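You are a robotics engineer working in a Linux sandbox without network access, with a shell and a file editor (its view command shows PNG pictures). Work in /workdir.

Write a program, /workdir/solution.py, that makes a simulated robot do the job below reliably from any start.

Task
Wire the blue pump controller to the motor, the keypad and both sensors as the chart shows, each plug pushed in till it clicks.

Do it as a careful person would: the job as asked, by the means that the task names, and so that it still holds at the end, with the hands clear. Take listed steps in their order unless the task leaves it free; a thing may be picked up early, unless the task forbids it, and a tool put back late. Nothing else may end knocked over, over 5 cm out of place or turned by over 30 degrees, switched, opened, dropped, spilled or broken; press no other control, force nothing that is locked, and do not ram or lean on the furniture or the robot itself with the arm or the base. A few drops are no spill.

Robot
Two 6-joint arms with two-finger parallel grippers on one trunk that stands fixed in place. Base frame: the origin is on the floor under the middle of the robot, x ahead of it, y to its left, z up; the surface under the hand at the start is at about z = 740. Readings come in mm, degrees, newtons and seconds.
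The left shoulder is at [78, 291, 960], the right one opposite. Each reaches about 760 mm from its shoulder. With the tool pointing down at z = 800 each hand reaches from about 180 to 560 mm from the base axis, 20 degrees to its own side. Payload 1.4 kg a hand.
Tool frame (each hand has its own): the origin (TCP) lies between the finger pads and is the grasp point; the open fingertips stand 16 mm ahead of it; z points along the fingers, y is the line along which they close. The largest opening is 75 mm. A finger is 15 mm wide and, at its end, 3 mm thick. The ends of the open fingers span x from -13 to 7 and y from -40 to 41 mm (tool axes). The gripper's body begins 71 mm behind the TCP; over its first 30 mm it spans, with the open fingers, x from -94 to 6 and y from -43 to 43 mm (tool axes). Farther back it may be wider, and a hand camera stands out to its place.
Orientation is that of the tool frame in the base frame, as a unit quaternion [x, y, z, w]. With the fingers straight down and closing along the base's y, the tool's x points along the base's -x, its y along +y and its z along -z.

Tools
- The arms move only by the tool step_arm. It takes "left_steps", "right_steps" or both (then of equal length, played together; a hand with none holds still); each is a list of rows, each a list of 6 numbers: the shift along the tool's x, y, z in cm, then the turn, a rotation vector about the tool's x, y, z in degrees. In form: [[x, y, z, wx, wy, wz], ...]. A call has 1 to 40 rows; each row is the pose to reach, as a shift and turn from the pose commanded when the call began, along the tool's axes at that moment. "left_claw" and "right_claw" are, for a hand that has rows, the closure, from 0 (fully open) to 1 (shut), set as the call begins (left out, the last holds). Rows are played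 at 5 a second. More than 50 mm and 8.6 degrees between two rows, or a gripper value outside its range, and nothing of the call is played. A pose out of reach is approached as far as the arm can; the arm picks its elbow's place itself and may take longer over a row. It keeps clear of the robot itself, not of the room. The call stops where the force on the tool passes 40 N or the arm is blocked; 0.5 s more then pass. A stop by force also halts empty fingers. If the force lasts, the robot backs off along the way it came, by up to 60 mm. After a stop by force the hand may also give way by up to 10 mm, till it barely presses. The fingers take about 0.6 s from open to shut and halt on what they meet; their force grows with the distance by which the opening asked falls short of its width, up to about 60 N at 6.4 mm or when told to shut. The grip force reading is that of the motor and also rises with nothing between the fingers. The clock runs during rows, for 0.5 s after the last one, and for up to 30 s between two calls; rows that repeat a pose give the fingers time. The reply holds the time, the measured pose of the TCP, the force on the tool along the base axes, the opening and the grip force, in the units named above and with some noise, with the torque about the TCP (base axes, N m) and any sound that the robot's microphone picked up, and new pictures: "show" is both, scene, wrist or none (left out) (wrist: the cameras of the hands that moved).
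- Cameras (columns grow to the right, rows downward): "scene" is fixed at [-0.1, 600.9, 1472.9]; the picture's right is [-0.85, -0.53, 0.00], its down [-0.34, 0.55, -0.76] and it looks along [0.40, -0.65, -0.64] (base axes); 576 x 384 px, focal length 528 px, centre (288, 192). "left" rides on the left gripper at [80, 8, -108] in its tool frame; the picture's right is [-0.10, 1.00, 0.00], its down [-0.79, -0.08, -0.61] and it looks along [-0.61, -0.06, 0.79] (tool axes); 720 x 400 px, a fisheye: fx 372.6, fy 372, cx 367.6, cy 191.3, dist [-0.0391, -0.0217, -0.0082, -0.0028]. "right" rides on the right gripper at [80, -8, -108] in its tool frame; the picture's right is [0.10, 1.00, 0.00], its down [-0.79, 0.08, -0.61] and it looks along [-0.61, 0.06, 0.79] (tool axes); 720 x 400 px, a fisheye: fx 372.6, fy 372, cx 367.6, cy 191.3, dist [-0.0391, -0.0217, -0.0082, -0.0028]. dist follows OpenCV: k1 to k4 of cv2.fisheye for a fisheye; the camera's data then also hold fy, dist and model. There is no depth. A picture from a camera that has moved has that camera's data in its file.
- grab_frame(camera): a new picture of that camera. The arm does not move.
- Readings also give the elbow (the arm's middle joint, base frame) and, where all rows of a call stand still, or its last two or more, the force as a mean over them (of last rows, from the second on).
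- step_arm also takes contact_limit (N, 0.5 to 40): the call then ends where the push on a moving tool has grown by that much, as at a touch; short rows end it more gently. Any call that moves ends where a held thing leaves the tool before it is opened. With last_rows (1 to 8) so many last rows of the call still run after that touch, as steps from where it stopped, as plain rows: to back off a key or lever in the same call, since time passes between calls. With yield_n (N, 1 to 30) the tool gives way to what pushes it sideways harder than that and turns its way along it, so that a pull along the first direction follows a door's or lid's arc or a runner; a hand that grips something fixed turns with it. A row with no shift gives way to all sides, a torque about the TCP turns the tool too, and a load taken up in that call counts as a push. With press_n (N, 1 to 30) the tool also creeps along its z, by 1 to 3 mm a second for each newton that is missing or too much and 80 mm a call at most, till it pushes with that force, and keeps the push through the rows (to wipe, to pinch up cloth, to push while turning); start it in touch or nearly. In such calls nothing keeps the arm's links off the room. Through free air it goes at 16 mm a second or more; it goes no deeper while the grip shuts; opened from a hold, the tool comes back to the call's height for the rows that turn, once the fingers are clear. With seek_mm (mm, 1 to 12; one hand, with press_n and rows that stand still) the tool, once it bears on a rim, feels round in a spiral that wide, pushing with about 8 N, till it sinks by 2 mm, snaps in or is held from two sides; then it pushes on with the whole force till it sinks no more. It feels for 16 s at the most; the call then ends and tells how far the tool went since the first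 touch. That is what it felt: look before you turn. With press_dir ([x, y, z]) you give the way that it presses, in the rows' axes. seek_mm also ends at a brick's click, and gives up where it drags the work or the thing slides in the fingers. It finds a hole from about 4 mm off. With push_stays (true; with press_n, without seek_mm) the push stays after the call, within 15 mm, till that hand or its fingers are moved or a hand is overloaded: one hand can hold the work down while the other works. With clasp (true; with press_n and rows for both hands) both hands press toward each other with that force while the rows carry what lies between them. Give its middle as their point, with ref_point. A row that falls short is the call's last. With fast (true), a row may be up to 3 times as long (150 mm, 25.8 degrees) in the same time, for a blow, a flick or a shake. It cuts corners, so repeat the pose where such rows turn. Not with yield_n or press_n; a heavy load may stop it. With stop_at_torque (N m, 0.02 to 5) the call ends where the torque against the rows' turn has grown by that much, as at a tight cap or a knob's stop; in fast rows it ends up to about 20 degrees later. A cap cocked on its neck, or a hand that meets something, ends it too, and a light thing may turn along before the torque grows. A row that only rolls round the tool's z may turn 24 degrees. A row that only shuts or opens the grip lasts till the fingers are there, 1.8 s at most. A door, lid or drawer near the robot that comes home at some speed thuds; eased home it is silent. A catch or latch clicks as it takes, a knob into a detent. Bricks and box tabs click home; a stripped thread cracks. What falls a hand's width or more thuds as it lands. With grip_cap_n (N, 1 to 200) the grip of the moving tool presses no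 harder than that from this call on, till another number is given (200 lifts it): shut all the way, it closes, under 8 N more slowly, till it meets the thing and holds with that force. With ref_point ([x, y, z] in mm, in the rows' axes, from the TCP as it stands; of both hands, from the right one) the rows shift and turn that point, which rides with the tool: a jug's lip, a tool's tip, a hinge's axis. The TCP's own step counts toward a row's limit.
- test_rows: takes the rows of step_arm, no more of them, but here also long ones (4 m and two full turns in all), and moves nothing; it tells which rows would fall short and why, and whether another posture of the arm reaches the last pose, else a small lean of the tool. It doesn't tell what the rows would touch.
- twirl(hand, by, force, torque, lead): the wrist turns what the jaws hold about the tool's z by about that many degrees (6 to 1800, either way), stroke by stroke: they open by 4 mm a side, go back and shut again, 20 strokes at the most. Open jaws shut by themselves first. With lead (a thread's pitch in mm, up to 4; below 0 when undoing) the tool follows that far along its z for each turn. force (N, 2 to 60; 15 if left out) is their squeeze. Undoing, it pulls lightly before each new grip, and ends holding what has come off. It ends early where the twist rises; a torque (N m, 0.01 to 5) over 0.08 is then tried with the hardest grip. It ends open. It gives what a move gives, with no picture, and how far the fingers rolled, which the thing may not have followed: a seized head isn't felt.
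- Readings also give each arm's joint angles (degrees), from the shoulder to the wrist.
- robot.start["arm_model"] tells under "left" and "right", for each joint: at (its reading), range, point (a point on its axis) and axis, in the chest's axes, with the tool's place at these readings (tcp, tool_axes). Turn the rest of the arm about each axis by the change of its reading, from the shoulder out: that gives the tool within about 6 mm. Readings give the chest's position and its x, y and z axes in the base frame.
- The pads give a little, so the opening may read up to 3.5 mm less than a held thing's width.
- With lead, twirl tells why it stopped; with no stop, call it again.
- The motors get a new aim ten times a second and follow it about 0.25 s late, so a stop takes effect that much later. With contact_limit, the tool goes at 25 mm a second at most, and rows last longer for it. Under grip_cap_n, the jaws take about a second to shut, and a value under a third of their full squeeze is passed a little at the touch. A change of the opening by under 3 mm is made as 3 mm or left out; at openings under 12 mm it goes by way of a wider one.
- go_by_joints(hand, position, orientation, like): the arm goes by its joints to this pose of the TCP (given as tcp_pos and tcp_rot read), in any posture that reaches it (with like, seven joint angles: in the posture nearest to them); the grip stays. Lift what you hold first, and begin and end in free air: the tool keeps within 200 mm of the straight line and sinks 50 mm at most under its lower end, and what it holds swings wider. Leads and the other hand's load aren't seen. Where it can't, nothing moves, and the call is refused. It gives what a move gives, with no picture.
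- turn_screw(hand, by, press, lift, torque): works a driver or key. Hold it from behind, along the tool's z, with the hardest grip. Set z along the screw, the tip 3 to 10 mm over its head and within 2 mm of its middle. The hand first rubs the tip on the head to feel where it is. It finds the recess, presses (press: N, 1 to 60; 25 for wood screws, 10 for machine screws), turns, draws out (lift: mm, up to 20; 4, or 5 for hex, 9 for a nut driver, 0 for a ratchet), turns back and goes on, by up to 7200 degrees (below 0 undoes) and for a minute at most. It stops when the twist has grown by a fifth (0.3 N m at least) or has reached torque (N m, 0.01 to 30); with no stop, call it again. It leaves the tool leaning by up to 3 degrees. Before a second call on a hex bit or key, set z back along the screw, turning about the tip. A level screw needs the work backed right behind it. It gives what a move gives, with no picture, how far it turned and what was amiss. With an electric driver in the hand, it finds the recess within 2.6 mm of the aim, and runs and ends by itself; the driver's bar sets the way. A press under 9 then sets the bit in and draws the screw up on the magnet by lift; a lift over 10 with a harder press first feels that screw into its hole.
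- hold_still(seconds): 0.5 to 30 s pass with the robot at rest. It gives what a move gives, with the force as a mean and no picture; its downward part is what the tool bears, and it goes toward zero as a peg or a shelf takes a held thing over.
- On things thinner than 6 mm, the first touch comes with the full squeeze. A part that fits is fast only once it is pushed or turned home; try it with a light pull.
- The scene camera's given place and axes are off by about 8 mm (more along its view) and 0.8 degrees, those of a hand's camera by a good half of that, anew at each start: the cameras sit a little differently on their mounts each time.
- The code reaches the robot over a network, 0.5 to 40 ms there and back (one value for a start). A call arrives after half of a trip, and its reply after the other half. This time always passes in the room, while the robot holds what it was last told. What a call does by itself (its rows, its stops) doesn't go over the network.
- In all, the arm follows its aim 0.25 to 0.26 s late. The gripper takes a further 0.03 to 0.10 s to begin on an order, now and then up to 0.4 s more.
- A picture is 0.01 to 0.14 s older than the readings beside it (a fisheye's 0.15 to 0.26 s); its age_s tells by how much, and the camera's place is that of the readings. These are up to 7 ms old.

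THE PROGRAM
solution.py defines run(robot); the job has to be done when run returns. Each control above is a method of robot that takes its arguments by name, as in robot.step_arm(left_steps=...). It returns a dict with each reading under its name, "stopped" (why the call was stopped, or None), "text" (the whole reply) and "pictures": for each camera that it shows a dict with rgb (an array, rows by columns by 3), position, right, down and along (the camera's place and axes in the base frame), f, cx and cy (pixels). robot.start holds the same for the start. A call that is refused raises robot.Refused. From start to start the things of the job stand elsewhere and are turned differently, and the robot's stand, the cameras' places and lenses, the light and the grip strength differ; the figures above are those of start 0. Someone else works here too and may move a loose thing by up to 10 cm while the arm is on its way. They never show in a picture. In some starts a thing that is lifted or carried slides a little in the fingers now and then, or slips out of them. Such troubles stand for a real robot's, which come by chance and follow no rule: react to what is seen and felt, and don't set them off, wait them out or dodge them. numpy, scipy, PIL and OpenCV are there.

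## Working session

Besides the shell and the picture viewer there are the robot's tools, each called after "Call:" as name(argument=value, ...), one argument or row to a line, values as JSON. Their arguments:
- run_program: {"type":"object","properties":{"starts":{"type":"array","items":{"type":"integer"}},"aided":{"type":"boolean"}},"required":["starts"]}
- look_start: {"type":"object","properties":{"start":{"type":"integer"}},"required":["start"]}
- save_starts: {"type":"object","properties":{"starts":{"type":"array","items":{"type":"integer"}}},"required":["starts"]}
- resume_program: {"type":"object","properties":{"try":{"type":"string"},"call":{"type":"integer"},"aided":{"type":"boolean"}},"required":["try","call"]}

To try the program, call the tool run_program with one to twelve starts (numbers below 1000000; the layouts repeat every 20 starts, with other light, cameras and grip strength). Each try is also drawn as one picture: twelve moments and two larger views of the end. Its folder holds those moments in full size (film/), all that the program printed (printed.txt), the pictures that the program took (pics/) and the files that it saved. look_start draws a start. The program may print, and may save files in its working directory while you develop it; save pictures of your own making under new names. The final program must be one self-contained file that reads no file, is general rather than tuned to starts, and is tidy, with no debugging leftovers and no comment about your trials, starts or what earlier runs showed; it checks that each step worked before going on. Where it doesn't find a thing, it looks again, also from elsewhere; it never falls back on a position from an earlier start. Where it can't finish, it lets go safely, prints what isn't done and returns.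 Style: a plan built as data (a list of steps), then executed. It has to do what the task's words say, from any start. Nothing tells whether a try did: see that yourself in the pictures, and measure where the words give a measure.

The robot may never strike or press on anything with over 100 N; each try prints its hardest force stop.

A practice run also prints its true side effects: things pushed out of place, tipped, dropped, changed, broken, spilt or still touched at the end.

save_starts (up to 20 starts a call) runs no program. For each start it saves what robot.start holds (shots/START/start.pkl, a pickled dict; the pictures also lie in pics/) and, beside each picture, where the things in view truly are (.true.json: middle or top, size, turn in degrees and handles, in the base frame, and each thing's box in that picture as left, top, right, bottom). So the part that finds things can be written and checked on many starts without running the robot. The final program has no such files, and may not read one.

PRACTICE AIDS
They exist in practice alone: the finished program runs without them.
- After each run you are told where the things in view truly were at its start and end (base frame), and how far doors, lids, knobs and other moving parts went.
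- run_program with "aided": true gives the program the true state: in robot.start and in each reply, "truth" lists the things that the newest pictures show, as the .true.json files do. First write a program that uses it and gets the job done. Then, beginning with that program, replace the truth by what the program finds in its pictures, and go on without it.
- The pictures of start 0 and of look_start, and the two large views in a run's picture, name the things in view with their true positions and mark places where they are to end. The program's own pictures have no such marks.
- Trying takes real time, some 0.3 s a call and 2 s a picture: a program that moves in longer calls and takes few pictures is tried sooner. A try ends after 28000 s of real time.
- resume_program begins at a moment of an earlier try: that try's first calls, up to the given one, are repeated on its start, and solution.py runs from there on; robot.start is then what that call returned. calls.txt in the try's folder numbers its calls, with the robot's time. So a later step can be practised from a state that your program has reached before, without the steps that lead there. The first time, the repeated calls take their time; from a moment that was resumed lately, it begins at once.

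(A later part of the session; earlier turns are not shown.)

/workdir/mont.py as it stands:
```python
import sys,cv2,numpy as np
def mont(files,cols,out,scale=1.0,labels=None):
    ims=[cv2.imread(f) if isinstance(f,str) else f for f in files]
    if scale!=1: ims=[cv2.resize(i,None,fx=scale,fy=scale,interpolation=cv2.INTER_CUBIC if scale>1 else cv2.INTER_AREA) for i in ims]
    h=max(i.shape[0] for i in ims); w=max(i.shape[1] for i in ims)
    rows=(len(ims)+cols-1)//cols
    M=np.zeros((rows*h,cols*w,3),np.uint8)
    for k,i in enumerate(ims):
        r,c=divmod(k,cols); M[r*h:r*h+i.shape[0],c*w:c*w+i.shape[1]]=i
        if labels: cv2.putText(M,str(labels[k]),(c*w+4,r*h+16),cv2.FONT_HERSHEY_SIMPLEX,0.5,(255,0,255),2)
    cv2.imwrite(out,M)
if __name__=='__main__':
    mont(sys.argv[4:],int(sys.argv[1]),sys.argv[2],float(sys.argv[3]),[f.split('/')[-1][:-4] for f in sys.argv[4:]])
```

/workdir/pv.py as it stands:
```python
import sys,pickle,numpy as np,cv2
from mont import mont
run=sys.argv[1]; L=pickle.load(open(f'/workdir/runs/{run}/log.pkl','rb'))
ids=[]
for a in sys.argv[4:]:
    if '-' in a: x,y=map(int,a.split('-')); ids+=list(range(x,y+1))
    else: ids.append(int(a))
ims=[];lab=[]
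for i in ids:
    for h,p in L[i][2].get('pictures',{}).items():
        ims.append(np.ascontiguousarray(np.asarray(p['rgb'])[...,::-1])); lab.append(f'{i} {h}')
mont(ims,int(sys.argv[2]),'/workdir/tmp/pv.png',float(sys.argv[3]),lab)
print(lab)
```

```bash
cd /workdir; for r in 20 21; do grep -A14 -E 'FAULT (nopush|miss)' runs/030_start$r/out.txt | grep -vE '\] (look|room|lined)' | cut -c1-170; done; echo; grep -h -A1 'snap' runs/030_start*/out.txt | grep stroke | awk '{print $1,$3,$(NF-6),$(NF-5),$(NF-4),$(NF-3),$(NF-2),$(NF-1),$NF}' | paste - - | head -40
```

```text
[28] FAULT nopush ('white', 'flow sensor')
[29] stroke 14 (0, 0, 0, 0) [4.01 0.23 0.35] [ 0.04 -0.35 -0.06] None 13.0 ([517.0, -260.0, 785.0], -90.0, 90)
[30] pull 8 [-21.33  -0.3   -5.7 ] 13.0 ([492.0, -261.0, 779.0], -90.0, 89)
[31] grip 0.83 [ 0.21 -0.12 -0.22  0.01 -0.16  0.06] 0.89 [ 0.76 -0.11 -0.45  0.01 -0.49  0.05] 13.0 [-6.1   0.13 10.49]
[32] grip 0.85 [ 0.04 -0.11 -0.17  0.02 -0.22  0.07] 0.85 [ 0.39 -0.1  -0.33  0.02 -0.53  0.06] 13.0 [-5.92  0.12 10.45]
[33] feed 6 [-6.23  0.39 -0.45] [-0.1   0.17  0.08] ([507.0, -260.0, 785.0], -90.0, 90)
[34] feed 3 [-3.24  0.58  0.42] [0.32 0.08 0.14] ([511.0, -260.0, 786.0], -90.0, 90)
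[35] feed 0 [-0.17  0.48  0.41] [-0.09  0.01  0.01] ([514.0, -260.0, 786.0], -90.0, 90)
[36] feed -3 [ 0.53  0.07 -0.45] [ 0.05  0.29 -0.01] ([514.0, -260.0, 785.0], -90.0, 90)
--
[103] FAULT miss ('blue', 'pressure sensor')
[104] feed 6 [-5.79 -0.22  0.49] [-0.18  0.17  0.13] ([507.0, -140.0, 790.0], -89.0, 90)
[105] feed 3 [-3.39  0.65  0.87] [ 0.05 -0.12  0.13] ([509.0, -140.0, 791.0], -89.0, 90)
[106] feed 0 [-0.12  0.03 -0.25] [-0.09  0.08 -0.  ] ([512.0, -140.0, 790.0], -90.0, 90)
[107] feed -3 [ 2.01 -0.11 -0.91] [-0.13  0.22 -0.01] ([514.0, -140.0, 789.0], -90.0, 90)
[108] stroke 14 (0, 0, 0, 0) [ 2.05 -0.01 -0.55] [-0.05  0.19 -0.09] None 13.0 ([514.0, -140.0, 789.0], -90.0, 90)
[109] stroke 18 (0, 0, 0, 0) [ 0.4  -1.05 -1.54] [-0.35  0.7  -0.14] None 13.0 ([512.0, -140.0, 788.0], -90.0, 90)
[110] pull 8 [-21.15  -1.77  -3.71] 13.0 ([491.0, -142.0, 786.0], -90.0, 89)
[111] grip 0.81 [-0.36 -0.09  0.2  -0.   -0.2  -0.01] 0.86 [-1.09 -0.11  0.48 -0.   -0.02  0.  ] 13.0 [-7.99  0.08 10.94]
[112] grip 0.83 [-0.45 -0.06  0.32 -0.01 -0.36  0.02] 0.85 [-1.15 -0.08  0.58 -0.01 -0.28  0.02] 13.0 [-7.87  0.06 10.85]
[31] FAULT nopush ('white', 'flow sensor')
[32] stroke 14 (0, 0, 0, 0) [-0.59  0.41 -3.32] [0.09 0.62 0.21] None 12.9 ([513.0, -260.0, 780.0], -89.0, 91)
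[33] pull 8 [-24.99  -2.    -6.63] 12.9 ([489.0, -262.0, 777.0], -89.0, 90)
[34] grip 0.82 [-0.79 -0.01 -0.06 -0.04 -0.86 -0.04] 0.81 [-1.11 -0.03  0.01 -0.03 -1.16 -0.02] 12.9 [-4.22  0.21  9.71]
[35] grip 0.81 [-0.61 -0.01 -0.14 -0.02 -1.03 -0.05] 0.81 [-0.8  -0.02 -0.12 -0.03 -1.48 -0.06] 12.9 [-4.37  0.21  9.81]
[36] feed 6 [-5.48 -0.52 -1.71] [-0.08  0.19  0.24] ([508.0, -261.0, 782.0], -89.0, 91)
[37] feed 3 [-1.55  0.56  1.56] [-0.1  -0.08  0.12] ([512.0, -260.0, 785.0], -89.0, 91)
[38] feed 0 [ 0.56  0.34 -0.04] [-0.03  0.17  0.08] ([514.0, -260.0, 784.0], -90.0, 91)
[39] feed -3 [0.87 0.3  0.23] [ 0.18  0.43 -0.17] ([514.0, -260.0, 785.0], -90.0, 91)
--
[97] FAULT miss ('blue', 'pressure sensor')
[98] feed 6 [-3.98  0.66  1.97] [-0.   -0.23  0.13] ([509.0, -139.0, 791.0], -89.0, 91)
[99] feed 3 [-4.21  0.11  0.23] [0.17 0.03 0.13] ([509.0, -140.0, 790.0], -89.0, 90)
[100] feed 0 [ 0.96 -0.91  0.45] [ 0.02 -0.04  0.04] ([514.0, -141.0, 790.0], -89.0, 90)
[101] feed -3 [ 1.33 -1.06 -1.05] [-0.27  0.48 -0.  ] ([514.0, -141.0, 788.0], -89.0, 90)
[102] feed -3 [ 1.16 -0.1  -0.86] [-0.19  0.45  0.02] ([514.0, -141.0, 788.0], -89.0, 90)
[103] stroke 14 (0, 0, 0, 0) [ 0.78  0.07 -1.83] [-0.07  0.35  0.07] None 12.9 ([514.0, -140.0, 787.0], -89.0, 90)
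[104] stroke 18 (0, 0, 0, 0) [ 5.27  0.28 -3.43] [-0.02 -0.57 -0.07] None 12.9 ([519.0, -140.0, 785.0], -90.0, 91)
[105] stroke 22 (0, 0, 0, 0) [ 9.77  1.35 -3.49] [ 0.02 -0.78 -0.25] snap 12.9 ([524.0, -140.0, 785.0], -90.0, 91)
[106] stroke 22 (0, 0, 0, 0) [10.5   0.36 -3.96] [ 0.24 -0.14  0.09] None 12.9 ([524.0, -140.0, 785.0], -90.0, 90)
[109] check pressure sensor blue 0.82 0.78 [-0.99 -0.32  0.85 -1.5  -0.64 -0.33]
[109] STEP plug the blue lead into the controller

[39] 22 snap 13.0 ([524.0, -260.0, 785.0], -90.0, 91)	[40] 22 None 13.0 ([524.0, -260.0, 785.0], -90.0, 91)
[86] 22 snap 21.0 ([525.0, 360.0, 784.0], -90.0, 92)	[87] 22 None 21.0 ([525.0, 360.0, 785.0], -89.0, 91)
[119] 22 snap 13.0 ([524.0, -140.0, 785.0], -90.0, 91)	[120] 22 None 13.0 ([524.0, -140.0, 785.0], -90.0, 91)
[154] 22 snap 13.0 ([524.0, -22.0, 784.0], -90.0, 91)	[155] 22 None 13.0 ([524.0, -22.0, 785.0], -90.0, 91)
[208] 22 snap 15.0 ([525.0, 240.0, 785.0], -90.0, 91)	[209] 22 None 15.0 ([526.0, 240.0, 785.0], -90.0, 90)
[240] 18 snap 15.0 ([525.0, 122.0, 785.0], -89.0, 91)	[241] 22 None 15.0 ([525.0, 122.0, 785.0], -90.0, 90)
[326] 28 snap 21.0 ([525.0, 74.0, 785.0], -90.0, 89)	[327] 22 None 21.0 ([525.0, 74.0, 785.0], -90.0, 89)
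[380] 22 snap 13.0 ([524.0, 26.0, 785.0], -90.0, 91)	[381] 22 None 13.0 ([524.0, 26.0, 785.0], -90.0, 90)
[42] 22 snap 12.9 ([523.0, -260.0, 784.0], -90.0, 92)	[43] 22 None 12.9 ([524.0, -260.0, 784.0], -90.0, 91)
[80] 22 snap 21.1 ([525.0, 360.0, 785.0], -90.0, 91)	[81] 22 None 21.1 ([525.0, 360.0, 785.0], -90.0, 91)
[105] 22 snap 12.9 ([524.0, -140.0, 785.0], -90.0, 91)	[106] 22 None 12.9 ([524.0, -140.0, 785.0], -90.0, 90)
[140] 22 snap 12.9 ([524.0, -22.0, 785.0], -90.0, 91)	[141] 22 None 12.9 ([524.0, -22.0, 785.0], -90.0, 91)
[210] 22 snap 15.2 ([525.0, 240.0, 784.0], -90.0, 91)	[211] 22 None 15.2 ([526.0, 240.0, 785.0], -90.0, 90)
[243] 18 snap 15.2 ([525.0, 122.0, 785.0], -90.0, 91)	[244] 22 None 15.2 ([526.0, 122.0, 785.0], -90.0, 90)
[337] 28 snap 21.1 ([525.0, 74.0, 785.0], -90.0, 90)	[338] 22 None 21.1 ([525.0, 74.0, 786.0], -90.0, 88)
[393] 18 snap 12.9 ([524.0, 26.0, 785.0], -90.0, 90)	[394] 22 None 12.9 ([524.0, 26.0, 785.0], -90.0, 90)
[39] 22 snap 13.0 ([524.0, -210.0, 785.0], -90.0, 91)	[40] 22 None 13.0 ([524.0, -210.0, 785.0], -90.0, 90)
[77] 22 snap 21.1 ([525.0, 410.0, 784.0], -90.0, 92)	[78] 22 None 21.1 ([525.0, 410.0, 785.0], -90.0, 91)
[111] 22 snap 13.0 ([524.0, -90.0, 784.0], -90.0, 92)	[112] 22 None 13.0 ([524.0, -90.0, 785.0], -90.0, 91)
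[145] 22 snap 13.0 ([524.0, 28.0, 785.0], -90.0, 91)	[146] 22 None 13.0 ([524.0, 28.0, 785.0], -90.0, 91)
[199] 22 snap 15.0 ([525.0, 290.0, 784.0], -90.0, 92)	[200] 22 None 15.0 ([525.0, 290.0, 785.0], -90.0, 91)
[232] 22 snap 15.0 ([525.0, 172.0, 784.0], -90.0, 91)	[233] 22 None 15.0 ([525.0, 172.0, 785.0], -90.0, 90)
[290] 28 snap 21.1 ([525.0, 124.0, 785.0], -90.0, 89)	[291] 22 None 21.1 ([525.0, 124.0, 785.0], -90.0, 89)
[346] 22 snap 12.7 ([524.0, 76.0, 785.0], -90.0, 90)	[347] 22 None 12.7 ([524.0, 76.0, 785.0], -90.0, 90)
[39] 22 snap 12.9 ([474.0, -360.0, 785.0], -90.0, 91)	[40] 22 None 12.9 ([474.0, -360.0, 785.0], -90.0, 90)
[77] 22 snap 21.1 ([475.0, 260.0, 785.0], -90.0, 91)	[78] 22 None 21.1 ([475.0, 260.0, 785.0], -90.0, 91)
[112] 22 snap 12.9 ([474.0, -240.0, 785.0], -90.0, 90)	[113] 22 None 12.9 ([474.0, -240.0, 785.0], -90.0, 90)
[146] 22 snap 12.9 ([474.0, -122.0, 785.0], -90.0, 91)	[147] 22 None 12.9 ([474.0, -122.0, 785.0], -90.0, 90)
[205] 22 snap 15.2 ([475.0, 140.0, 785.0], -90.0, 91)	[206] 22 None 15.2 ([475.0, 140.0, 785.0], -90.0, 91)
[240] 22 snap 14.8 ([475.0, 22.0, 784.0], -90.0, 92)	[241] 22 None 14.8 ([475.0, 22.0, 785.0], -90.0, 91)
[294] 22 snap 21.1 ([475.0, -26.0, 785.0], -90.0, 91)	[295] 22 None 21.1 ([475.0, -26.0, 785.0], -90.0, 90)
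[348] 22 snap 12.9 ([474.0, -74.0, 785.0], -90.0, 90)	[349] 22 None 12.9 ([474.0, -74.0, 785.0], -90.0, 89)
```

```bash
cd /workdir; sed -n '/^\[272\] Couldn/,/^\[33[0-9]\]/p' runs/030_start20/out.txt | grep -vE '\] (look|room|lined|feed|stroke)' | cut -c1-190; echo; sed -n '/^\[275\] Couldn/,/^\[34[0-9]\]/p' runs/030_start21/out.txt | grep -vE '\] (look|room|lined|feed|stroke|grip)' | cut -c1-190
```

```text
[272] Couldn't plug the red lead into the controller: the red plug isn't seen between the fingers
[276] seen [('red', array([504.,  70.]), -33, 1, 2.31), ('white', array([275., -80.]), 99, -1, 2.18)]
[277] hover 0.92 0.9 [-0.31 -0.21  0.8  -1.85 -0.14 -0.87] [503.66  69.53 748.26] -34 -1
[277] pick red [503.66  69.53 748.  ] -34 left 46.60766922526503 26 8.0 15.0 -12
[278] hover 0.92 0.91 [ 0.24 -0.15  0.05  0.49  1.48  0.22] [503.78  69.27 748.05] -34 0
[281] miss [ 0.66 -0.25  2.09  0.19 -0.09  0.16] [-2.   0.6  1.1]
[283] grip 0.71 [ 1.62 -0.05  1.76 -0.21 -1.69 -0.04] 0.71 [ 2.12 -0.11  1.44 -0.19 -3.18  0.03] 21.1 [-6.77 -0.01 15.15]
[284] grip 0.65 [ 1.68 -0.11  1.7  -0.21 -1.44 -0.01] 0.69 [ 2.19 -0.17  1.37 -0.2  -2.8   0.04] 21.1 [-6.9   0.06 15.18]
[285] grip 0.7 [ 1.57 -0.11  1.74 -0.21 -1.53 -0.02] 0.74 [ 1.96 -0.16  1.48 -0.19 -2.65  0.03] 21.1 [-6.77  0.05 15.15]
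[286] grip 0.64 [ 1.46 -0.12  1.81 -0.19 -1.56 -0.06] 0.69 [ 1.8  -0.16  1.6  -0.18 -2.76 -0.01] 21.1 [-6.64  0.06 15.08]
[294] pull 8 [-21.62   3.5   -9.4 ] 21.0 ([491.0, 77.0, 776.0], -90.0, 90)
[295] grip 0.66 [ 1.56 -0.13  1.7  -0.19 -1.45 -0.03] 0.7 [ 1.97 -0.17  1.42 -0.17 -2.49  0.02] 21.0 [-6.77  0.07 15.18]
[296] grip 0.69 [ 1.43 -0.13  1.83 -0.2  -1.45 -0.05] 0.69 [ 1.79 -0.16  1.58 -0.18 -2.44 -0.01] 21.0 [-6.64  0.07 15.05]
[304] pull 8 [-24.2    3.24  -7.87] 21.0 ([488.0, 77.0, 777.0], -90.0, 90)
[305] grip 0.78 [ 1.6  -0.15  1.69 -0.18 -1.42 -0.09] 0.77 [ 2.05 -0.19  1.39 -0.16 -2.47 -0.05] 21.0 [-6.83  0.09 15.19]
[306] grip 0.73 [ 1.48 -0.14  1.76 -0.18 -1.33 -0.09] 0.74 [ 1.79 -0.18  1.55 -0.15 -2.26 -0.06] 21.0 [-6.73  0.08 15.11]
[315] pull 8 [-22.99   3.29 -11.78] 21.0 ([489.0, 77.0, 774.0], -90.0, 89)
[316] grip 0.78 [ 1.62 -0.16  1.61 -0.15 -1.25 -0.08] 0.79 [ 2.01 -0.2   1.36 -0.13 -2.15 -0.03] 21.0 [-6.89  0.11 15.25]
[317] grip 0.72 [ 1.57 -0.15  1.67 -0.16 -1.29 -0.11] 0.75 [ 1.95 -0.19  1.41 -0.14 -2.21 -0.07] 21.0 [-6.83  0.09 15.19]

[275] Couldn't plug the red lead into the controller: the red plug isn't seen between the fingers
[279] seen [('white', array([289.,  36.]), 93, 0, 2.28), ('red', array([495.,  69.]), -32, 1, 2.26)]
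[280] hover 0.92 0.86 [ 0.51 -0.08  0.12 -1.04 -0.57 -1.09] [495.01  68.65 748.02] -33 0
[280] pick red [495.01  68.65 748.  ] -33 left 32.0 30 8.0 15.0 0
[281] hover 0.93 0.89 [-0.1  -0.14  0.5  -0.24  3.47 -0.04] [494.85  68.59 748.5 ] -33 0
[285] miss [-1.31  0.8   0.47  0.12 -0.24  0.05] [-0.1  0.5  0.5]
[298] pull 8 [-24.45   3.    -8.94] 21.1 ([488.0, 77.0, 776.0], -91.0, 89)
[307] pull 8 [-22.11   5.81 -13.38] 21.1 ([491.0, 79.0, 772.0], -90.0, 89)
[317] pull 8 [-22.92   4.65  -9.67] 21.1 ([490.0, 79.0, 775.0], -90.0, 89)
[327] pull 8 [-25.29   4.37  -9.93] 21.1 ([487.0, 78.0, 775.0], -90.0, 89)
```

```bash
cd /workdir; sed -n '/^\[284\]/,/^\[328\]/p' runs/030_start20/out.txt | grep -E '\] (feed|stroke|pull|lined)' | cut -c1-150; echo; sed -n '/^\[285\]/,/^\[339\]/p' runs/030_start21/out.txt | grep -E '\] (feed|stroke|pull|lined|grip)' | cut -c1-150; python3 pv.py 030_start20 2 1.0 276 283 284 286
```

```text
[284] lined [-3.05 -0.53 -1.64  0.1  -0.6  -0.07] [ 1.04 -0.74 -0.29]
[285] lined [ 0.18 -0.32 -0.08  0.19  0.22  0.12] [-1.25  1.06 -0.2 ]
[286] lined [ 0.79  0.43 -0.16  0.16  0.21 -0.09] [-1.55  0.76 -0.07]
[287] feed 6 [-4.94  0.69  0.11] [ 0.2   0.08 -0.02] ([508.0, 74.0, 785.0], -90.0, 92)
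[288] feed 3 [-4.18  0.16 -0.3 ] [-0.15  0.19 -0.04] ([508.0, 74.0, 785.0], -90.0, 91)
[289] feed 0 [ 0.57  0.2  -0.3 ] [0.02 0.16 0.02] ([513.0, 74.0, 785.0], -90.0, 91)
[290] feed -3 [ 1.75  0.73 -0.81] [0.14 0.29 0.03] ([514.0, 74.0, 784.0], -90.0, 91)
[291] feed -3 [2.21 0.46 0.01] [0.16 0.34 0.03] ([514.0, 74.0, 785.0], -90.0, 91)
[292] stroke 14 (0, 0, 0, 0) [ 2.11  0.88 -0.53] [0.21 0.25 0.07] None 21.1 ([514.0, 74.0, 784.0], -90.0, 91)
[293] stroke 18 (0, 0, 0, 0) [ 1.47  0.86 -0.49] [ 0.27  0.43 -0.15] None 21.1 ([514.0, 74.0, 784.0], -91.0, 91)
[294] pull 8 [-21.62   3.5   -9.4 ] 21.0 ([491.0, 77.0, 776.0], -90.0, 90)
[295] lined [-0.79 -0.54  0.8   0.01  0.09  0.04] [ 1.39 -0.36 -0.57]
[296] lined [-0.24 -0.77  0.74 -0.03  0.03 -0.04] [-1.48  0.67  0.31]
[297] feed 6 [-6.12  0.26 -0.13] [ 0.12  0.23 -0.3 ] ([506.0, 74.0, 785.0], -91.0, 91)
[298] feed 3 [-2.41  1.15 -0.06] [ 0.03 -0.02  0.08] ([510.0, 75.0, 785.0], -90.0, 91)
[299] feed 0 [-0.03 -0.81 -0.11] [ 0.06  0.2  -0.27] ([512.0, 73.0, 785.0], -91.0, 91)
[300] feed -3 [ 1.65  0.89 -0.74] [0.16 0.25 0.07] ([514.0, 75.0, 784.0], -90.0, 91)
[301] feed -3 [2.49 0.49 0.06] [ 0.13  0.45 -0.11] ([514.0, 75.0, 785.0], -90.0, 91)
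[302] stroke 14 (0, 0, 0, 0) [ 2.16  1.21 -0.58] [0.2  0.26 0.03] None 21.0 ([514.0, 74.0, 784.0], -90.0, 91)
[303] stroke 18 (0, 0, 0, 0) [2.35 0.57 0.11] [ 0.09  0.25 -0.02] None 21.0 ([514.0, 74.0, 785.0], -90.0, 91)
[304] pull 8 [-24.2    3.24  -7.87] 21.0 ([488.0, 77.0, 777.0], -90.0, 90)
[305] lined [ 2.72  0.87  2.15 -0.39  0.39  0.21] [ 0.86 -0.59 -0.81]
[306] lined [ 0.37 -0.94  0.85  0.06  0.07  0.06] [-1.55  0.74 -0.07]
[307] feed 6 [-6.21  0.02  1.25] [-0.13  0.06  0.11] ([506.0, 74.0, 786.0], -90.0, 91)
[308] feed 3 [-2.65  0.05  2.23] [ 0.07 -0.09 -0.27] ([509.0, 74.0, 787.0], -90.0, 91)
[309] feed 0 [-0.94 -0.9   2.09] [0.   0.25 0.01] ([511.0, 73.0, 787.0], -90.0, 91)
[310] feed -3 [ 1.92  0.26 -0.63] [-0.02  0.53 -0.11] ([514.0, 74.0, 785.0], -90.0, 91)
[311] feed -3 [ 1.97 -0.09 -0.15] [0.08 0.27 0.05] ([514.0, 74.0, 785.0], -90.0, 91)
[312] feed -3 [2.17 0.37 0.02] [ 0.2   0.26 -0.18] ([514.0, 74.0, 785.0], -90.0, 91)
[313] stroke 14 (0, 1.3, 0, 0) [ 2.46  0.3  -0.08] [ 0.21  0.17 -0.26] None 21.0 ([515.0, 74.0, 785.0], -90.0, 91)
[314] stroke 18 (0, 1.3, 0, 0) [ 2.39  0.4  -0.42] [ 0.2   0.05 -0.35] None 21.0 ([515.0, 74.0, 785.0], -91.0, 91)
[315] pull 8 [-22.99   3.29 -11.78] 21.0 ([489.0, 77.0, 774.0], -90.0, 89)
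[316] lined [-0.79 -0.84 -0.75  0.17  0.   -0.04] [ 1.71 -0.75 -0.63]
[317] lined [-1.99 -1.74  0.51  0.02 -0.29 -0.01] [-1.69  0.84 -0.01]
[318] feed 6 [-7.53  0.04 -2.79] [ 0.04  0.34 -0.26] ([505.0, 74.0, 783.0], -90.0, 91)
[319] feed 3 [-0.97  1.11 -0.15] [ 0.13 -0.03  0.19] ([511.0, 75.0, 785.0], -90.0, 91)
[320] feed 0 [ 1.21 -0.48 -1.28] [-0.2   0.08 -0.33] ([514.0, 73.0, 784.0], -90.0, 91)
[321] feed -3 [ 1.8   0.02 -1.47] [ 0.04  0.29 -0.07] ([514.0, 73.0, 784.0], -90.0, 91)
[322] stroke 14 (0, -1.3, 0, 0) [ 2.16  0.9  -0.39] [0.25 0.15 0.05] None 21.0 ([514.0, 74.0, 784.0], -90.0, 91)
[323] stroke 18 (0, -1.3, 0, 0) [ 3.17  0.93 -0.02] [ 0.41 -0.18 -0.37] None 21.0 ([515.0, 74.0, 784.0], -91.0, 91)
[324] stroke 22 (0, -1.3, 0, 0) [ 3.25  1.05 -0.32] [ 0.53 -0.28 -0.73] None 21.0 ([515.0, 74.0, 784.0], -91.0, 92)
[325] stroke 28 (0, -1.3, 0, 0) [ 3.56  1.23 -0.37] [ 0.64 -0.39 -0.59] None 21.0 ([515.0, 74.0, 784.0], -91.0, 92)
[326] stroke 28 (0, -1.3, 2, 0) [11.29 -2.47  0.46] [ 0.35  0.12 -0.28] snap 21.0 ([525.0, 74.0, 785.0], -90.0, 89)
[327] stroke 22 (0, -1.3, 0, 0) [13.13  0.27  0.48] [ 0.3  -0.14 -0.32] None 21.0 ([525.0, 74.0, 785.0], -90.0, 89)
[339] lined [ 0.74  1.14 -0.07 -0.3  -0.2  -0.39] [-0.95 -0.97  0.14]
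[340] lined [-0.5  -0.03 -1.64  0.41 -0.04  0.16] [-0.45 -0.84  0.06]
[341] lined [-1.86  1.58 -1.8  -0.29 -0.32  0.26] [-1.23 -0.74  0.16]
[344] feed 6 [-6.49 -0.14  0.5 ] [ 0.03 -0.03 -0.07] ([503.0, 21.0, 749.0], -54.0, 83)
[345] feed 3 [-2.77  0.11  0.91] [ 0.11 -0.1  -0.11] ([503.0, 21.0, 749.0], -54.0, 83)
[346] feed 0 [0.8  0.19 1.32] [-0.06  0.11  0.22] ([503.0, 21.0, 749.0], -54.0, 83)
[347] feed -3 [ 3.24 -0.46 -0.39] [-0.04  0.16 -0.07] ([503.0, 21.0, 749.0], -54.0, 83)
[348] stroke 14 (0, 0, 0, 0) [ 5.01 -0.64 -0.39] [ 0.04 -0.5  -0.07] None 0.0 ([503.0, 21.0, 749.0], -54.0, 83)
[349] stroke 18 (0, 0, 0, 0) [ 8.46 -0.04  3.25] [ 0.05 -0.49 -0.25] None 0.0 ([503.0, 21.0, 749.0], -54.0, 83)
[350] stroke 22 (0, 0, 0, 0) [9.23 0.82 5.55] [ 0.08 -0.25 -0.02] None 0.0 ([503.0, 21.0, 749.0], -54.0, 83)
[351] stroke 28 (0, 0, 0, 0) [11.66  3.42  8.12] [ 0.61 -0.69  0.14] None 0.0 ([503.0, 21.0, 749.0], -54.0, 83)
[352] stroke 28 (0, 0, 2, 0) [12.87  3.97  6.83] [0.47 1.02 0.26] None 0.0 ([503.0, 21.0, 749.0], -54.0, 83)
[353] stroke 28 (0, 0, -2, 0) [15.38  2.24  5.27] [ 0.27 -2.77 -0.1 ] None 0.0 ([503.0, 21.0, 749.0], -54.0, 83)
[354] stroke 28 (0, 0, 0, 1.5) [12.96  3.22  3.05] [-0.08 -0.26  1.68] None 0.0 ([503.0, 21.0, 749.0], -54.0, 83)
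[355] stroke 28 (0, 0, 0, -1.5) [15.05  1.27  2.79] [ 0.08 -0.06 -1.35] None 0.0 ([503.0, 21.0, 749.0], -54.0, 83)
[356] stroke 31 (0, 0, 4, 0) [15.42  4.58  7.86] [0.25 3.57 0.32] None 0.0 ([503.0, 21.0, 749.0], -54.0, 83)
[357] stroke 31 (0, 0, -4, 0) [17.19  2.26  7.39] [ 0.46 -4.58  0.1 ] None 0.0 ([503.0, 21.0, 749.0], -54.0, 83)
[358] pull 8 [-19.79  -3.1  -10.13] 0.0 ([503.0, 21.0, 749.0], -54.0, 83)
[359] lined [ 1.28 -1.07 -0.92  0.12  0.03  0.2 ] [ 1.29  0.65 -0.1 ]
[371] lined [ 1.71  0.08  0.37  0.16  0.17 -0.42] [ 1.37  1.18 -0.47]
[372] lined [ 0.83 -0.57 -0.64  0.1  -0.25 -0.22] [-1.3  -1.5  -0.02]
[373] lined [ 2.68 -1.93  1.28  0.46  0.22 -0.33] [-0.13 -0.37  0.23]
[374] feed 6 [-7.66 -0.65 -2.05] [-0.14  0.35 -0.06] ([504.0, 26.0, 783.0], -90.0, 89)
[375] feed 3 [-4.47  0.15  0.48] [-0.17  0.09  0.22] ([508.0, 26.0, 786.0], -90.0, 90)
[376] feed 0 [ 0.52 -0.06  1.42] [ 0.03 -0.11  0.16] ([513.0, 26.0, 786.0], -90.0, 90)
[377] feed -3 [ 2.22 -0.05 -0.11] [-0.08  0.18 -0.12] ([514.0, 26.0, 785.0], -90.0, 89)
[378] stroke 14 (0, 0, 0, 0) [6.41 0.46 0.78] [ 0.06 -1.02 -0.36] None 13.0 ([519.0, 26.0, 785.0], -90.0, 91)
[379] stroke 18 (0, 0, 0, 0) [5.84 1.24 0.91] [-0.08 -0.54 -0.05] None 13.0 ([519.0, 26.0, 785.0], -90.0, 90)
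[380] stroke 22 (0, 0, 0, 0) [9.86 2.4  1.11] [ 0.32 -1.31 -0.07] snap 13.0 ([524.0, 26.0, 785.0], -90.0, 91)
[381] stroke 22 (0, 0, 0, 0) [10.24  2.39  1.03] [-0.04 -0.19  0.17] None 13.0 ([524.0, 26.0, 785.0], -90.0, 90)

[287] grip 0.8 [ 1.24 -0.1   1.92 -0.15  0.08  0.  ] 0.81 [ 1.08 -0.08  2.04 -0.16  0.24 -0.02] 21.5 [-7.35  0.06 13.48]
[288] lined [-4.8  -0.67 -2.13  0.22 -0.65 -0.24] [ 0.87 -0.74 -0.45]
[288] grip 0.75 [ 1.16 -0.09  1.89 -0.1   0.37  0.02] 0.8 [ 0.87 -0.06  2.07 -0.12  0.71 -0.01] 21.5 [-7.33  0.07 13.47]
[289] lined [-1.2   0.81  0.22  0.2  -0.12 -0.11] [-0.79  0.81 -0.04]
[289] grip 0.74 [ 0.96 -0.11  2.06 -0.11  0.2  -0.03] 0.75 [ 0.58 -0.06  2.29 -0.13  0.51 -0.07] 21.5 [-7.1   0.08 13.33]
[290] lined [ 0.05  1.22  0.17 -0.19  0.11  0.07] [-1.81  0.68  0.19]
[290] grip 0.79 [ 1.06 -0.11  1.97 -0.1   0.26 -0.03] 0.8 [ 0.74 -0.07  2.17 -0.12  0.58 -0.06] 21.1 [-7.21  0.08 13.41]
[291] feed 6 [-5.1   1.57  0.25] [0.25 0.19 0.01] ([508.0, 75.0, 785.0], -91.0, 90)
[292] feed 3 [-2.62  0.12 -0.79] [-0.14  0.14  0.07] ([510.0, 74.0, 784.0], -91.0, 90)
[293] feed 0 [1.17 1.31 0.24] [0.17 0.1  0.03] ([514.0, 75.0, 785.0], -91.0, 90)
[294] feed -3 [ 1.57  1.13 -0.41] [-0.09  0.49  0.09] ([514.0, 75.0, 785.0], -91.0, 90)
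[295] feed -3 [ 1.89  0.48 -0.15] [ 0.16  0.39 -0.11] ([514.0, 74.0, 785.0], -91.0, 90)
[296] stroke 14 (0, 0, 0, 0) [ 1.89  0.87 -0.09] [ 0.18  0.16 -0.15] None 21.1 ([514.0, 74.0, 785.0], -91.0, 90)
[297] stroke 18 (0, 0, 0, 0) [ 2.    1.2  -0.07] [ 0.19  0.07 -0.02] None 21.1 ([514.0, 74.0, 785.0], -91.0, 90)
[298] pull 8 [-24.45   3.    -8.94] 21.1 ([488.0, 77.0, 776.0], -91.0, 89)
[299] lined [ 2.21  1.04  1.64 -0.27  0.6   0.2 ] [ 0.84 -0.48 -0.76]
[299] grip 0.81 [ 0.96 -0.15  2.08 -0.1   0.19 -0.1 ] 0.81 [ 0.53 -0.1   2.33 -0.12  0.54 -0.14] 21.1 [-7.09  0.11 13.31]
[300] lined [-0.39  0.42  0.02  0.09  0.01 -0.2 ] [-1.06  0.7   0.14]
[300] grip 0.81 [ 0.82 -0.14  2.06 -0.09  0.03 -0.09] 0.8 [ 0.43 -0.1   2.29 -0.12  0.32 -0.13] 21.1 [-6.91  0.11 13.35]
[301] feed 6 [-4.86  0.34  0.48] [ 0.15  0.05 -0.04] ([508.0, 74.0, 786.0], -90.0, 90)
[302] feed 3 [-3.23 -0.05  0.05] [ 0.22  0.11 -0.07] ([510.0, 74.0, 785.0], -90.0, 90)
[303] feed 0 [0.39 0.3  0.85] [ 0.22  0.08 -0.04] ([513.0, 74.0, 786.0], -90.0, 90)
[304] feed -3 [ 1.51 -0.26 -0.16] [ 0.14  0.63 -0.07] ([514.0, 74.0, 785.0], -90.0, 90)
[305] stroke 14 (0, 0, 0, 0) [ 2.03  0.6  -0.09] [ 0.26  0.16 -0.11] None 21.1 ([515.0, 74.0, 785.0], -91.0, 90)
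[306] stroke 18 (0, 0, 0, 0) [2.2  0.58 0.04] [ 0.39  0.14 -0.37] None 21.1 ([515.0, 74.0, 785.0], -91.0, 90)
[307] pull 8 [-22.11   5.81 -13.38] 21.1 ([491.0, 79.0, 772.0], -90.0, 89)
[308] lined [-0.22 -1.92 -1.98  0.09 -0.04  0.02] [ 1.41 -0.5  -0.44]
[308] grip 0.85 [ 0.92 -0.14  2.03 -0.07  0.25 -0.07] 0.83 [ 0.54 -0.09  2.26 -0.09  0.58 -0.11] 21.1 [-7.07  0.11 13.35]
[309] lined [ 0.68  0.65  1.28 -0.05 -0.15  0.17] [-1.28  0.6   0.2 ]
[309] grip 0.79 [ 0.96 -0.14  2.04 -0.07  0.21 -0.1 ] 0.8 [ 0.6  -0.1   2.26 -0.09  0.54 -0.14] 21.1 [-7.1   0.11 13.34]
[310] feed 6 [-3.45  0.1   3.72] [-0.26 -0.2   0.11] ([509.0, 74.0, 788.0], -90.0, 91)
[311] feed 3 [-2.58  1.2   2.13] [ 0.29 -0.14  0.12] ([510.0, 75.0, 787.0], -90.0, 91)
[312] feed 0 [-0.37  0.11  1.45] [0.09 0.17 0.01] ([512.0, 74.0, 786.0], -90.0, 90)
[313] feed -3 [1.24 1.08 0.41] [0.21 0.61 0.07] ([514.0, 75.0, 785.0], -90.0, 90)
[314] feed -3 [1.93 0.74 0.85] [ 0.27  0.11 -0.36] ([514.0, 75.0, 785.0], -91.0, 90)
[315] stroke 14 (0, 1.3, 0, 0) [1.76 0.6  0.46] [ 0.2   0.36 -0.21] None 21.1 ([514.0, 74.0, 785.0], -91.0, 90)
[316] stroke 18 (0, 1.3, 0, 0) [2.38 0.35 0.37] [ 0.24  0.16 -0.47] None 21.1 ([515.0, 74.0, 785.0], -91.0, 90)
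[317] pull 8 [-22.92   4.65  -9.67] 21.1 ([490.0, 79.0, 775.0], -90.0, 89)
[318] lined [-0.84  0.82 -0.69 -0.19  0.02  0.18] [ 0.9  -0.78 -0.74]
[318] grip 0.77 [ 0.94 -0.14  2.01 -0.08 -0.1  -0.09] 0.77 [ 0.67 -0.11  2.17 -0.1   0.07 -0.12] 21.1 [-7.    0.11 13.41]
[319] lined [ 0.91  3.04 -0.91 -0.18  0.02  0.12] [-1.28  0.98  0.16]
[319] grip 0.8 [ 1.07 -0.15  1.95 -0.07  0.06 -0.09] 0.79 [ 0.82 -0.12  2.1  -0.08  0.28 -0.12] 21.1 [-7.17  0.12 13.45]
[320] feed 6 [-3.41 -0.59 -0.51] [-0.19 -0.3   0.15] ([509.0, 73.0, 784.0], -90.0, 91)
[321] feed 3 [-2.9  -0.17 -1.23] [ 0.28  0.12 -0.23] ([510.0, 74.0, 784.0], -90.0, 90)
[322] feed 0 [-1.59  0.36 -1.53] [-0.07  0.35  0.04] ([511.0, 74.0, 784.0], -90.0, 90)
[323] feed -3 [ 0.76  2.36 -3.  ] [0.47 0.58 0.01] ([513.0, 76.0, 782.0], -90.0, 90)
[324] feed -3 [ 0.95  0.65 -1.72] [0.34 0.9  0.02] ([513.0, 75.0, 783.0], -90.0, 89)
[325] stroke 14 (0, -1.3, 0, 0) [-0.08  2.01 -3.78] [0.28 0.44 0.11] None 21.1 ([512.0, 75.0, 781.0], -90.0, 90)
[326] stroke 18 (0, -1.3, 0, 0) [ 1.04  1.39 -2.12] [0.15 0.26 0.2 ] None 21.1 ([513.0, 74.0, 783.0], -90.0, 90)
[327] pull 8 [-25.29   4.37  -9.93] 21.1 ([487.0, 78.0, 775.0], -90.0, 89)
[328] lined [ 0.87  1.19 -0.32 -0.21  0.27 -0.08] [ 1.2  -0.01 -0.67]
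[328] grip 0.8 [ 1.09 -0.16  1.98 -0.07  0.08 -0.13] 0.8 [ 0.82 -0.12  2.15 -0.09  0.29 -0.15] 21.1 [-7.2   0.12 13.42]
[329] lined [ 0.52  1.82  0.28 -0.04  0.   -0.17] [-0.77  0.93  0.08]
[329] grip 0.77 [ 1.19 -0.14  1.89 -0.04  0.1  -0.12] 0.78 [ 1.02 -0.12  2.01 -0.05  0.26 -0.13] 21.1 [-7.3   0.12 13.51]
[330] feed 6 [-3.87  1.04  1.12] [-0.11 -0.4   0.29] ([509.0, 75.0, 786.0], -90.0, 91)
[331] feed 3 [-2.96  0.76  0.52] [ 0.04  0.3  -0.18] ([510.0, 75.0, 786.0], -90.0, 90)
[332] feed 0 [ 1.06  1.77 -0.04] [ 0.04 -0.16 -0.13] ([513.0, 75.0, 785.0], -90.0, 91)
[333] feed -3 [ 1.52  1.32 -0.5 ] [-0.07  0.57 -0.01] ([514.0, 75.0, 785.0], -90.0, 90)
[334] stroke 14 (1.3, 0, 0, 0) [ 2.91  1.37 -0.06] [-0.1  -0.02 -0.09] None 21.1 ([515.0, 74.0, 785.0], -90.0, 90)
[335] stroke 18 (1.3, 0, 0, 0) [ 2.79  1.6  -0.15] [ 0.09  0.02 -0.35] None 21.1 ([515.0, 74.0, 785.0], -91.0, 90)
[336] stroke 22 (1.3, 0, 0, 0) [ 3.64  1.43 -0.11] [ 0.08 -0.15 -0.31] None 21.1 ([515.0, 74.0, 785.0], -91.0, 90)
[337] stroke 28 (1.3, 0, 0, 0) [11.89 -1.59  1.54] [-0.28 -1.62 -0.2 ] snap 21.1 ([525.0, 74.0, 785.0], -90.0, 90)
[338] stroke 22 (1.3, 0, 0, 0) [12.88 -0.03  1.41] [-0.05 -0.05 -0.18] None 21.1 ([525.0, 74.0, 786.0], -90.0, 88)
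[352] grip 0.7 [ 1.22 -0.13  2.42 -0.13  0.22  0.08] 0.7 [ 0.84 -0.15  2.66 -0.11  0.72  0.09] 12.9 [-6.86  0.11 10.65]
[353] lined [ 0.46 -0.49  0.71 -0.37  0.24 -0.3 ] [-0.6  -0.18 -0.02]
[353] grip 0.7 [ 0.64 -0.2   2.35 -0.13 -0.61  0.05] 0.72 [ 0.08 -0.23  2.61 -0.11 -0.52  0.08] 12.9 [-6.13  0.19 10.82]
[354] lined [-0.49 -0.59 -0.46  0.35 -0.16  0.36] [-0.99 -1.46  0.12]
[354] grip 0.62 [ 0.66 -0.18  2.35 -0.11 -0.46  0.03] 0.66 [ 0.2  -0.19  2.58 -0.11 -0.36  0.1 ] 12.9 [-6.17  0.16 10.8 ]
[355] lined [-1.69  1.34  0.52 -0.33 -0.25  0.25] [-1.15 -1.14  0.28]
[355] grip 0.65 [ 0.75 -0.16  2.33 -0.1  -0.59  0.05] 0.69 [ 0.12 -0.19  2.63 -0.09 -0.42  0.08] 12.9 [-6.24  0.15 10.84]
[358] feed 6 [-6.35  0.78  0.77] [ 0.22 -0.2  -0.15] ([506.0, 20.0, 747.0], -57.0, 88)
[359] feed 3 [-2.98  0.89  0.66] [-0.01  0.01  0.09] ([506.0, 20.0, 747.0], -57.0, 88)
[360] feed 0 [1.59 0.32 2.24] [ 0.09 -0.07  0.03] ([506.0, 20.0, 747.0], -57.0, 88)
[361] feed -3 [4.03 1.14 1.32] [ 0.01 -0.01  0.03] ([506.0, 20.0, 747.0], -57.0, 88)
[362] stroke 14 (0, 0, 0, 0) [8.06 2.24 4.4 ] [ 0.46 -0.61  0.12] None 0.0 ([506.0, 20.0, 747.0], -57.0, 88)
[363] stroke 18 (0, 0, 0, 0) [9.4  2.56 1.96] [ 0.34 -0.6   0.05] None 0.0 ([506.0, 20.0, 747.0], -57.0, 88)
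[364] stroke 22 (0, 0, 0, 0) [11.76  2.64  5.13] [ 0.33 -0.74 -0.11] None 0.0 ([506.0, 20.0, 747.0], -57.0, 88)
[365] stroke 28 (0, 0, 0, 0) [13.39  3.15  3.15] [ 0.09 -0.4   0.11] None 0.0 ([506.0, 20.0, 747.0], -57.0, 88)
[366] stroke 28 (0, 0, 2, 0) [12.6  1.9  1.6] [-0.25  2.34  0.38] None 0.0 ([506.0, 20.0, 747.0], -57.0, 88)
[367] stroke 28 (0, 0, -2, 0) [16.49  0.78  3.24] [ 0.24 -2.51 -0.13] None 0.0 ([506.0, 20.0, 747.0], -57.0, 88)
[368] stroke 28 (0, 0, 0, 1.5) [15.99  3.77  3.84] [0.13 0.04 2.01] None 0.0 ([506.0, 20.0, 747.0], -57.0, 88)
[369] stroke 28 (0, 0, 0, -1.5) [17.55  0.92  4.43] [ 0.21 -0.4  -1.41] None 0.0 ([506.0, 20.0, 747.0], -57.0, 88)
[370] stroke 31 (0, 0, 4, 0) [13.71  4.07  2.78] [-0.21  4.09  0.34] None 0.0 ([506.0, 20.0, 747.0], -57.0, 88)
[371] stroke 31 (0, 0, -4, 0) [17.61  3.03  4.81] [ 0.18 -4.03 -0.08] None 0.0 ([506.0, 20.0, 747.0], -57.0, 88)
[372] pull 8 [-19.55  -0.05  -9.85] 0.0 ([506.0, 20.0, 747.0], -57.0, 88)
[373] lined [ 2.66 -1.8  -0.91  0.08  0.24 -0.19] [ 1.33  0.79 -0.6 ]
[373] grip 0.0 [0. 0. 0. 0. 0. 0.] 0.0 [0. 0. 0. 0. 0. 0.] 0.0 [-5.6  0.  13.1]
[384] grip 0.79 [ 1.35 -0.03  2.96 -0.1  -0.38  0.05] 0.8 [ 0.72 -0.07  3.35 -0.07 -0.06  0.1 ] 12.9 [-7.73  0.01 12.47]
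[385] lined [-3.11  0.25 -1.17  0.11 -0.44  0.04] [ 1.59  1.04 -0.24]
[385] grip 0.69 [ 1.22 -0.05  3.08 -0.13 -0.38  0.08] 0.75 [ 0.11 -0.11  3.72 -0.09  0.24  0.16] 12.9 [-7.61  0.04 12.35]
[386] lined [ 0.14  0.91  0.63 -0.11 -0.07  0.19] [-1.16 -1.36 -0.25]
[386] grip 0.66 [ 1.36 -0.04  2.97 -0.1  -0.44  0.07] 0.61 [ 0.51 -0.08  3.47 -0.07 -0.06  0.14] 12.9 [-7.72  0.03 12.48]
[387] lined [-2.03  0.83 -1.28 -0.09 -0.06  0.28] [-0.92 -0.81  0.04]
[387] grip 0.61 [ 1.37 -0.04  3.   -0.09 -0.38  0.05] 0.61 [ 0.16 -0.09  3.68 -0.07  0.16  0.13] 12.9 [-7.75  0.02 12.44]
[388] feed 6 [-4.2   0.52  2.65] [ 0.05 -0.17  0.21] ([508.0, 26.0, 788.0], -90.0, 90)
[389] feed 3 [-3.21  0.55  1.75] [ 0.15 -0.02 -0.02] ([509.0, 27.0, 787.0], -90.0, 89)
[390] feed 0 [1.34 0.25 0.18] [ 0.03  0.13 -0.14] ([514.0, 26.0, 786.0], -90.0, 89)
[391] feed -3 [ 2.18  0.19 -0.16] [-0.26  0.33  0.25] ([514.0, 26.0, 785.0], -90.0, 89)
[392] stroke 14 (0, 0, 0, 0) [5.74 1.02 0.54] [ 0.07 -0.78  0.05] None 12.9 ([519.0, 26.0, 785.0], -90.0, 90)
[393] stroke 18 (0, 0, 0, 0) [10.53  1.71  0.42] [-0.13 -0.7   0.07] snap 12.9 ([524.0, 26.0, 785.0], -90.0, 90)
[394] stroke 22 (0, 0, 0, 0) [11.12  0.91  0.46] [-0.2  -0.3   0.09] None 12.9 ([524.0, 26.0, 785.0], -90.0, 90)
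['276 left', '283 left', '284 left', '286 left']
```

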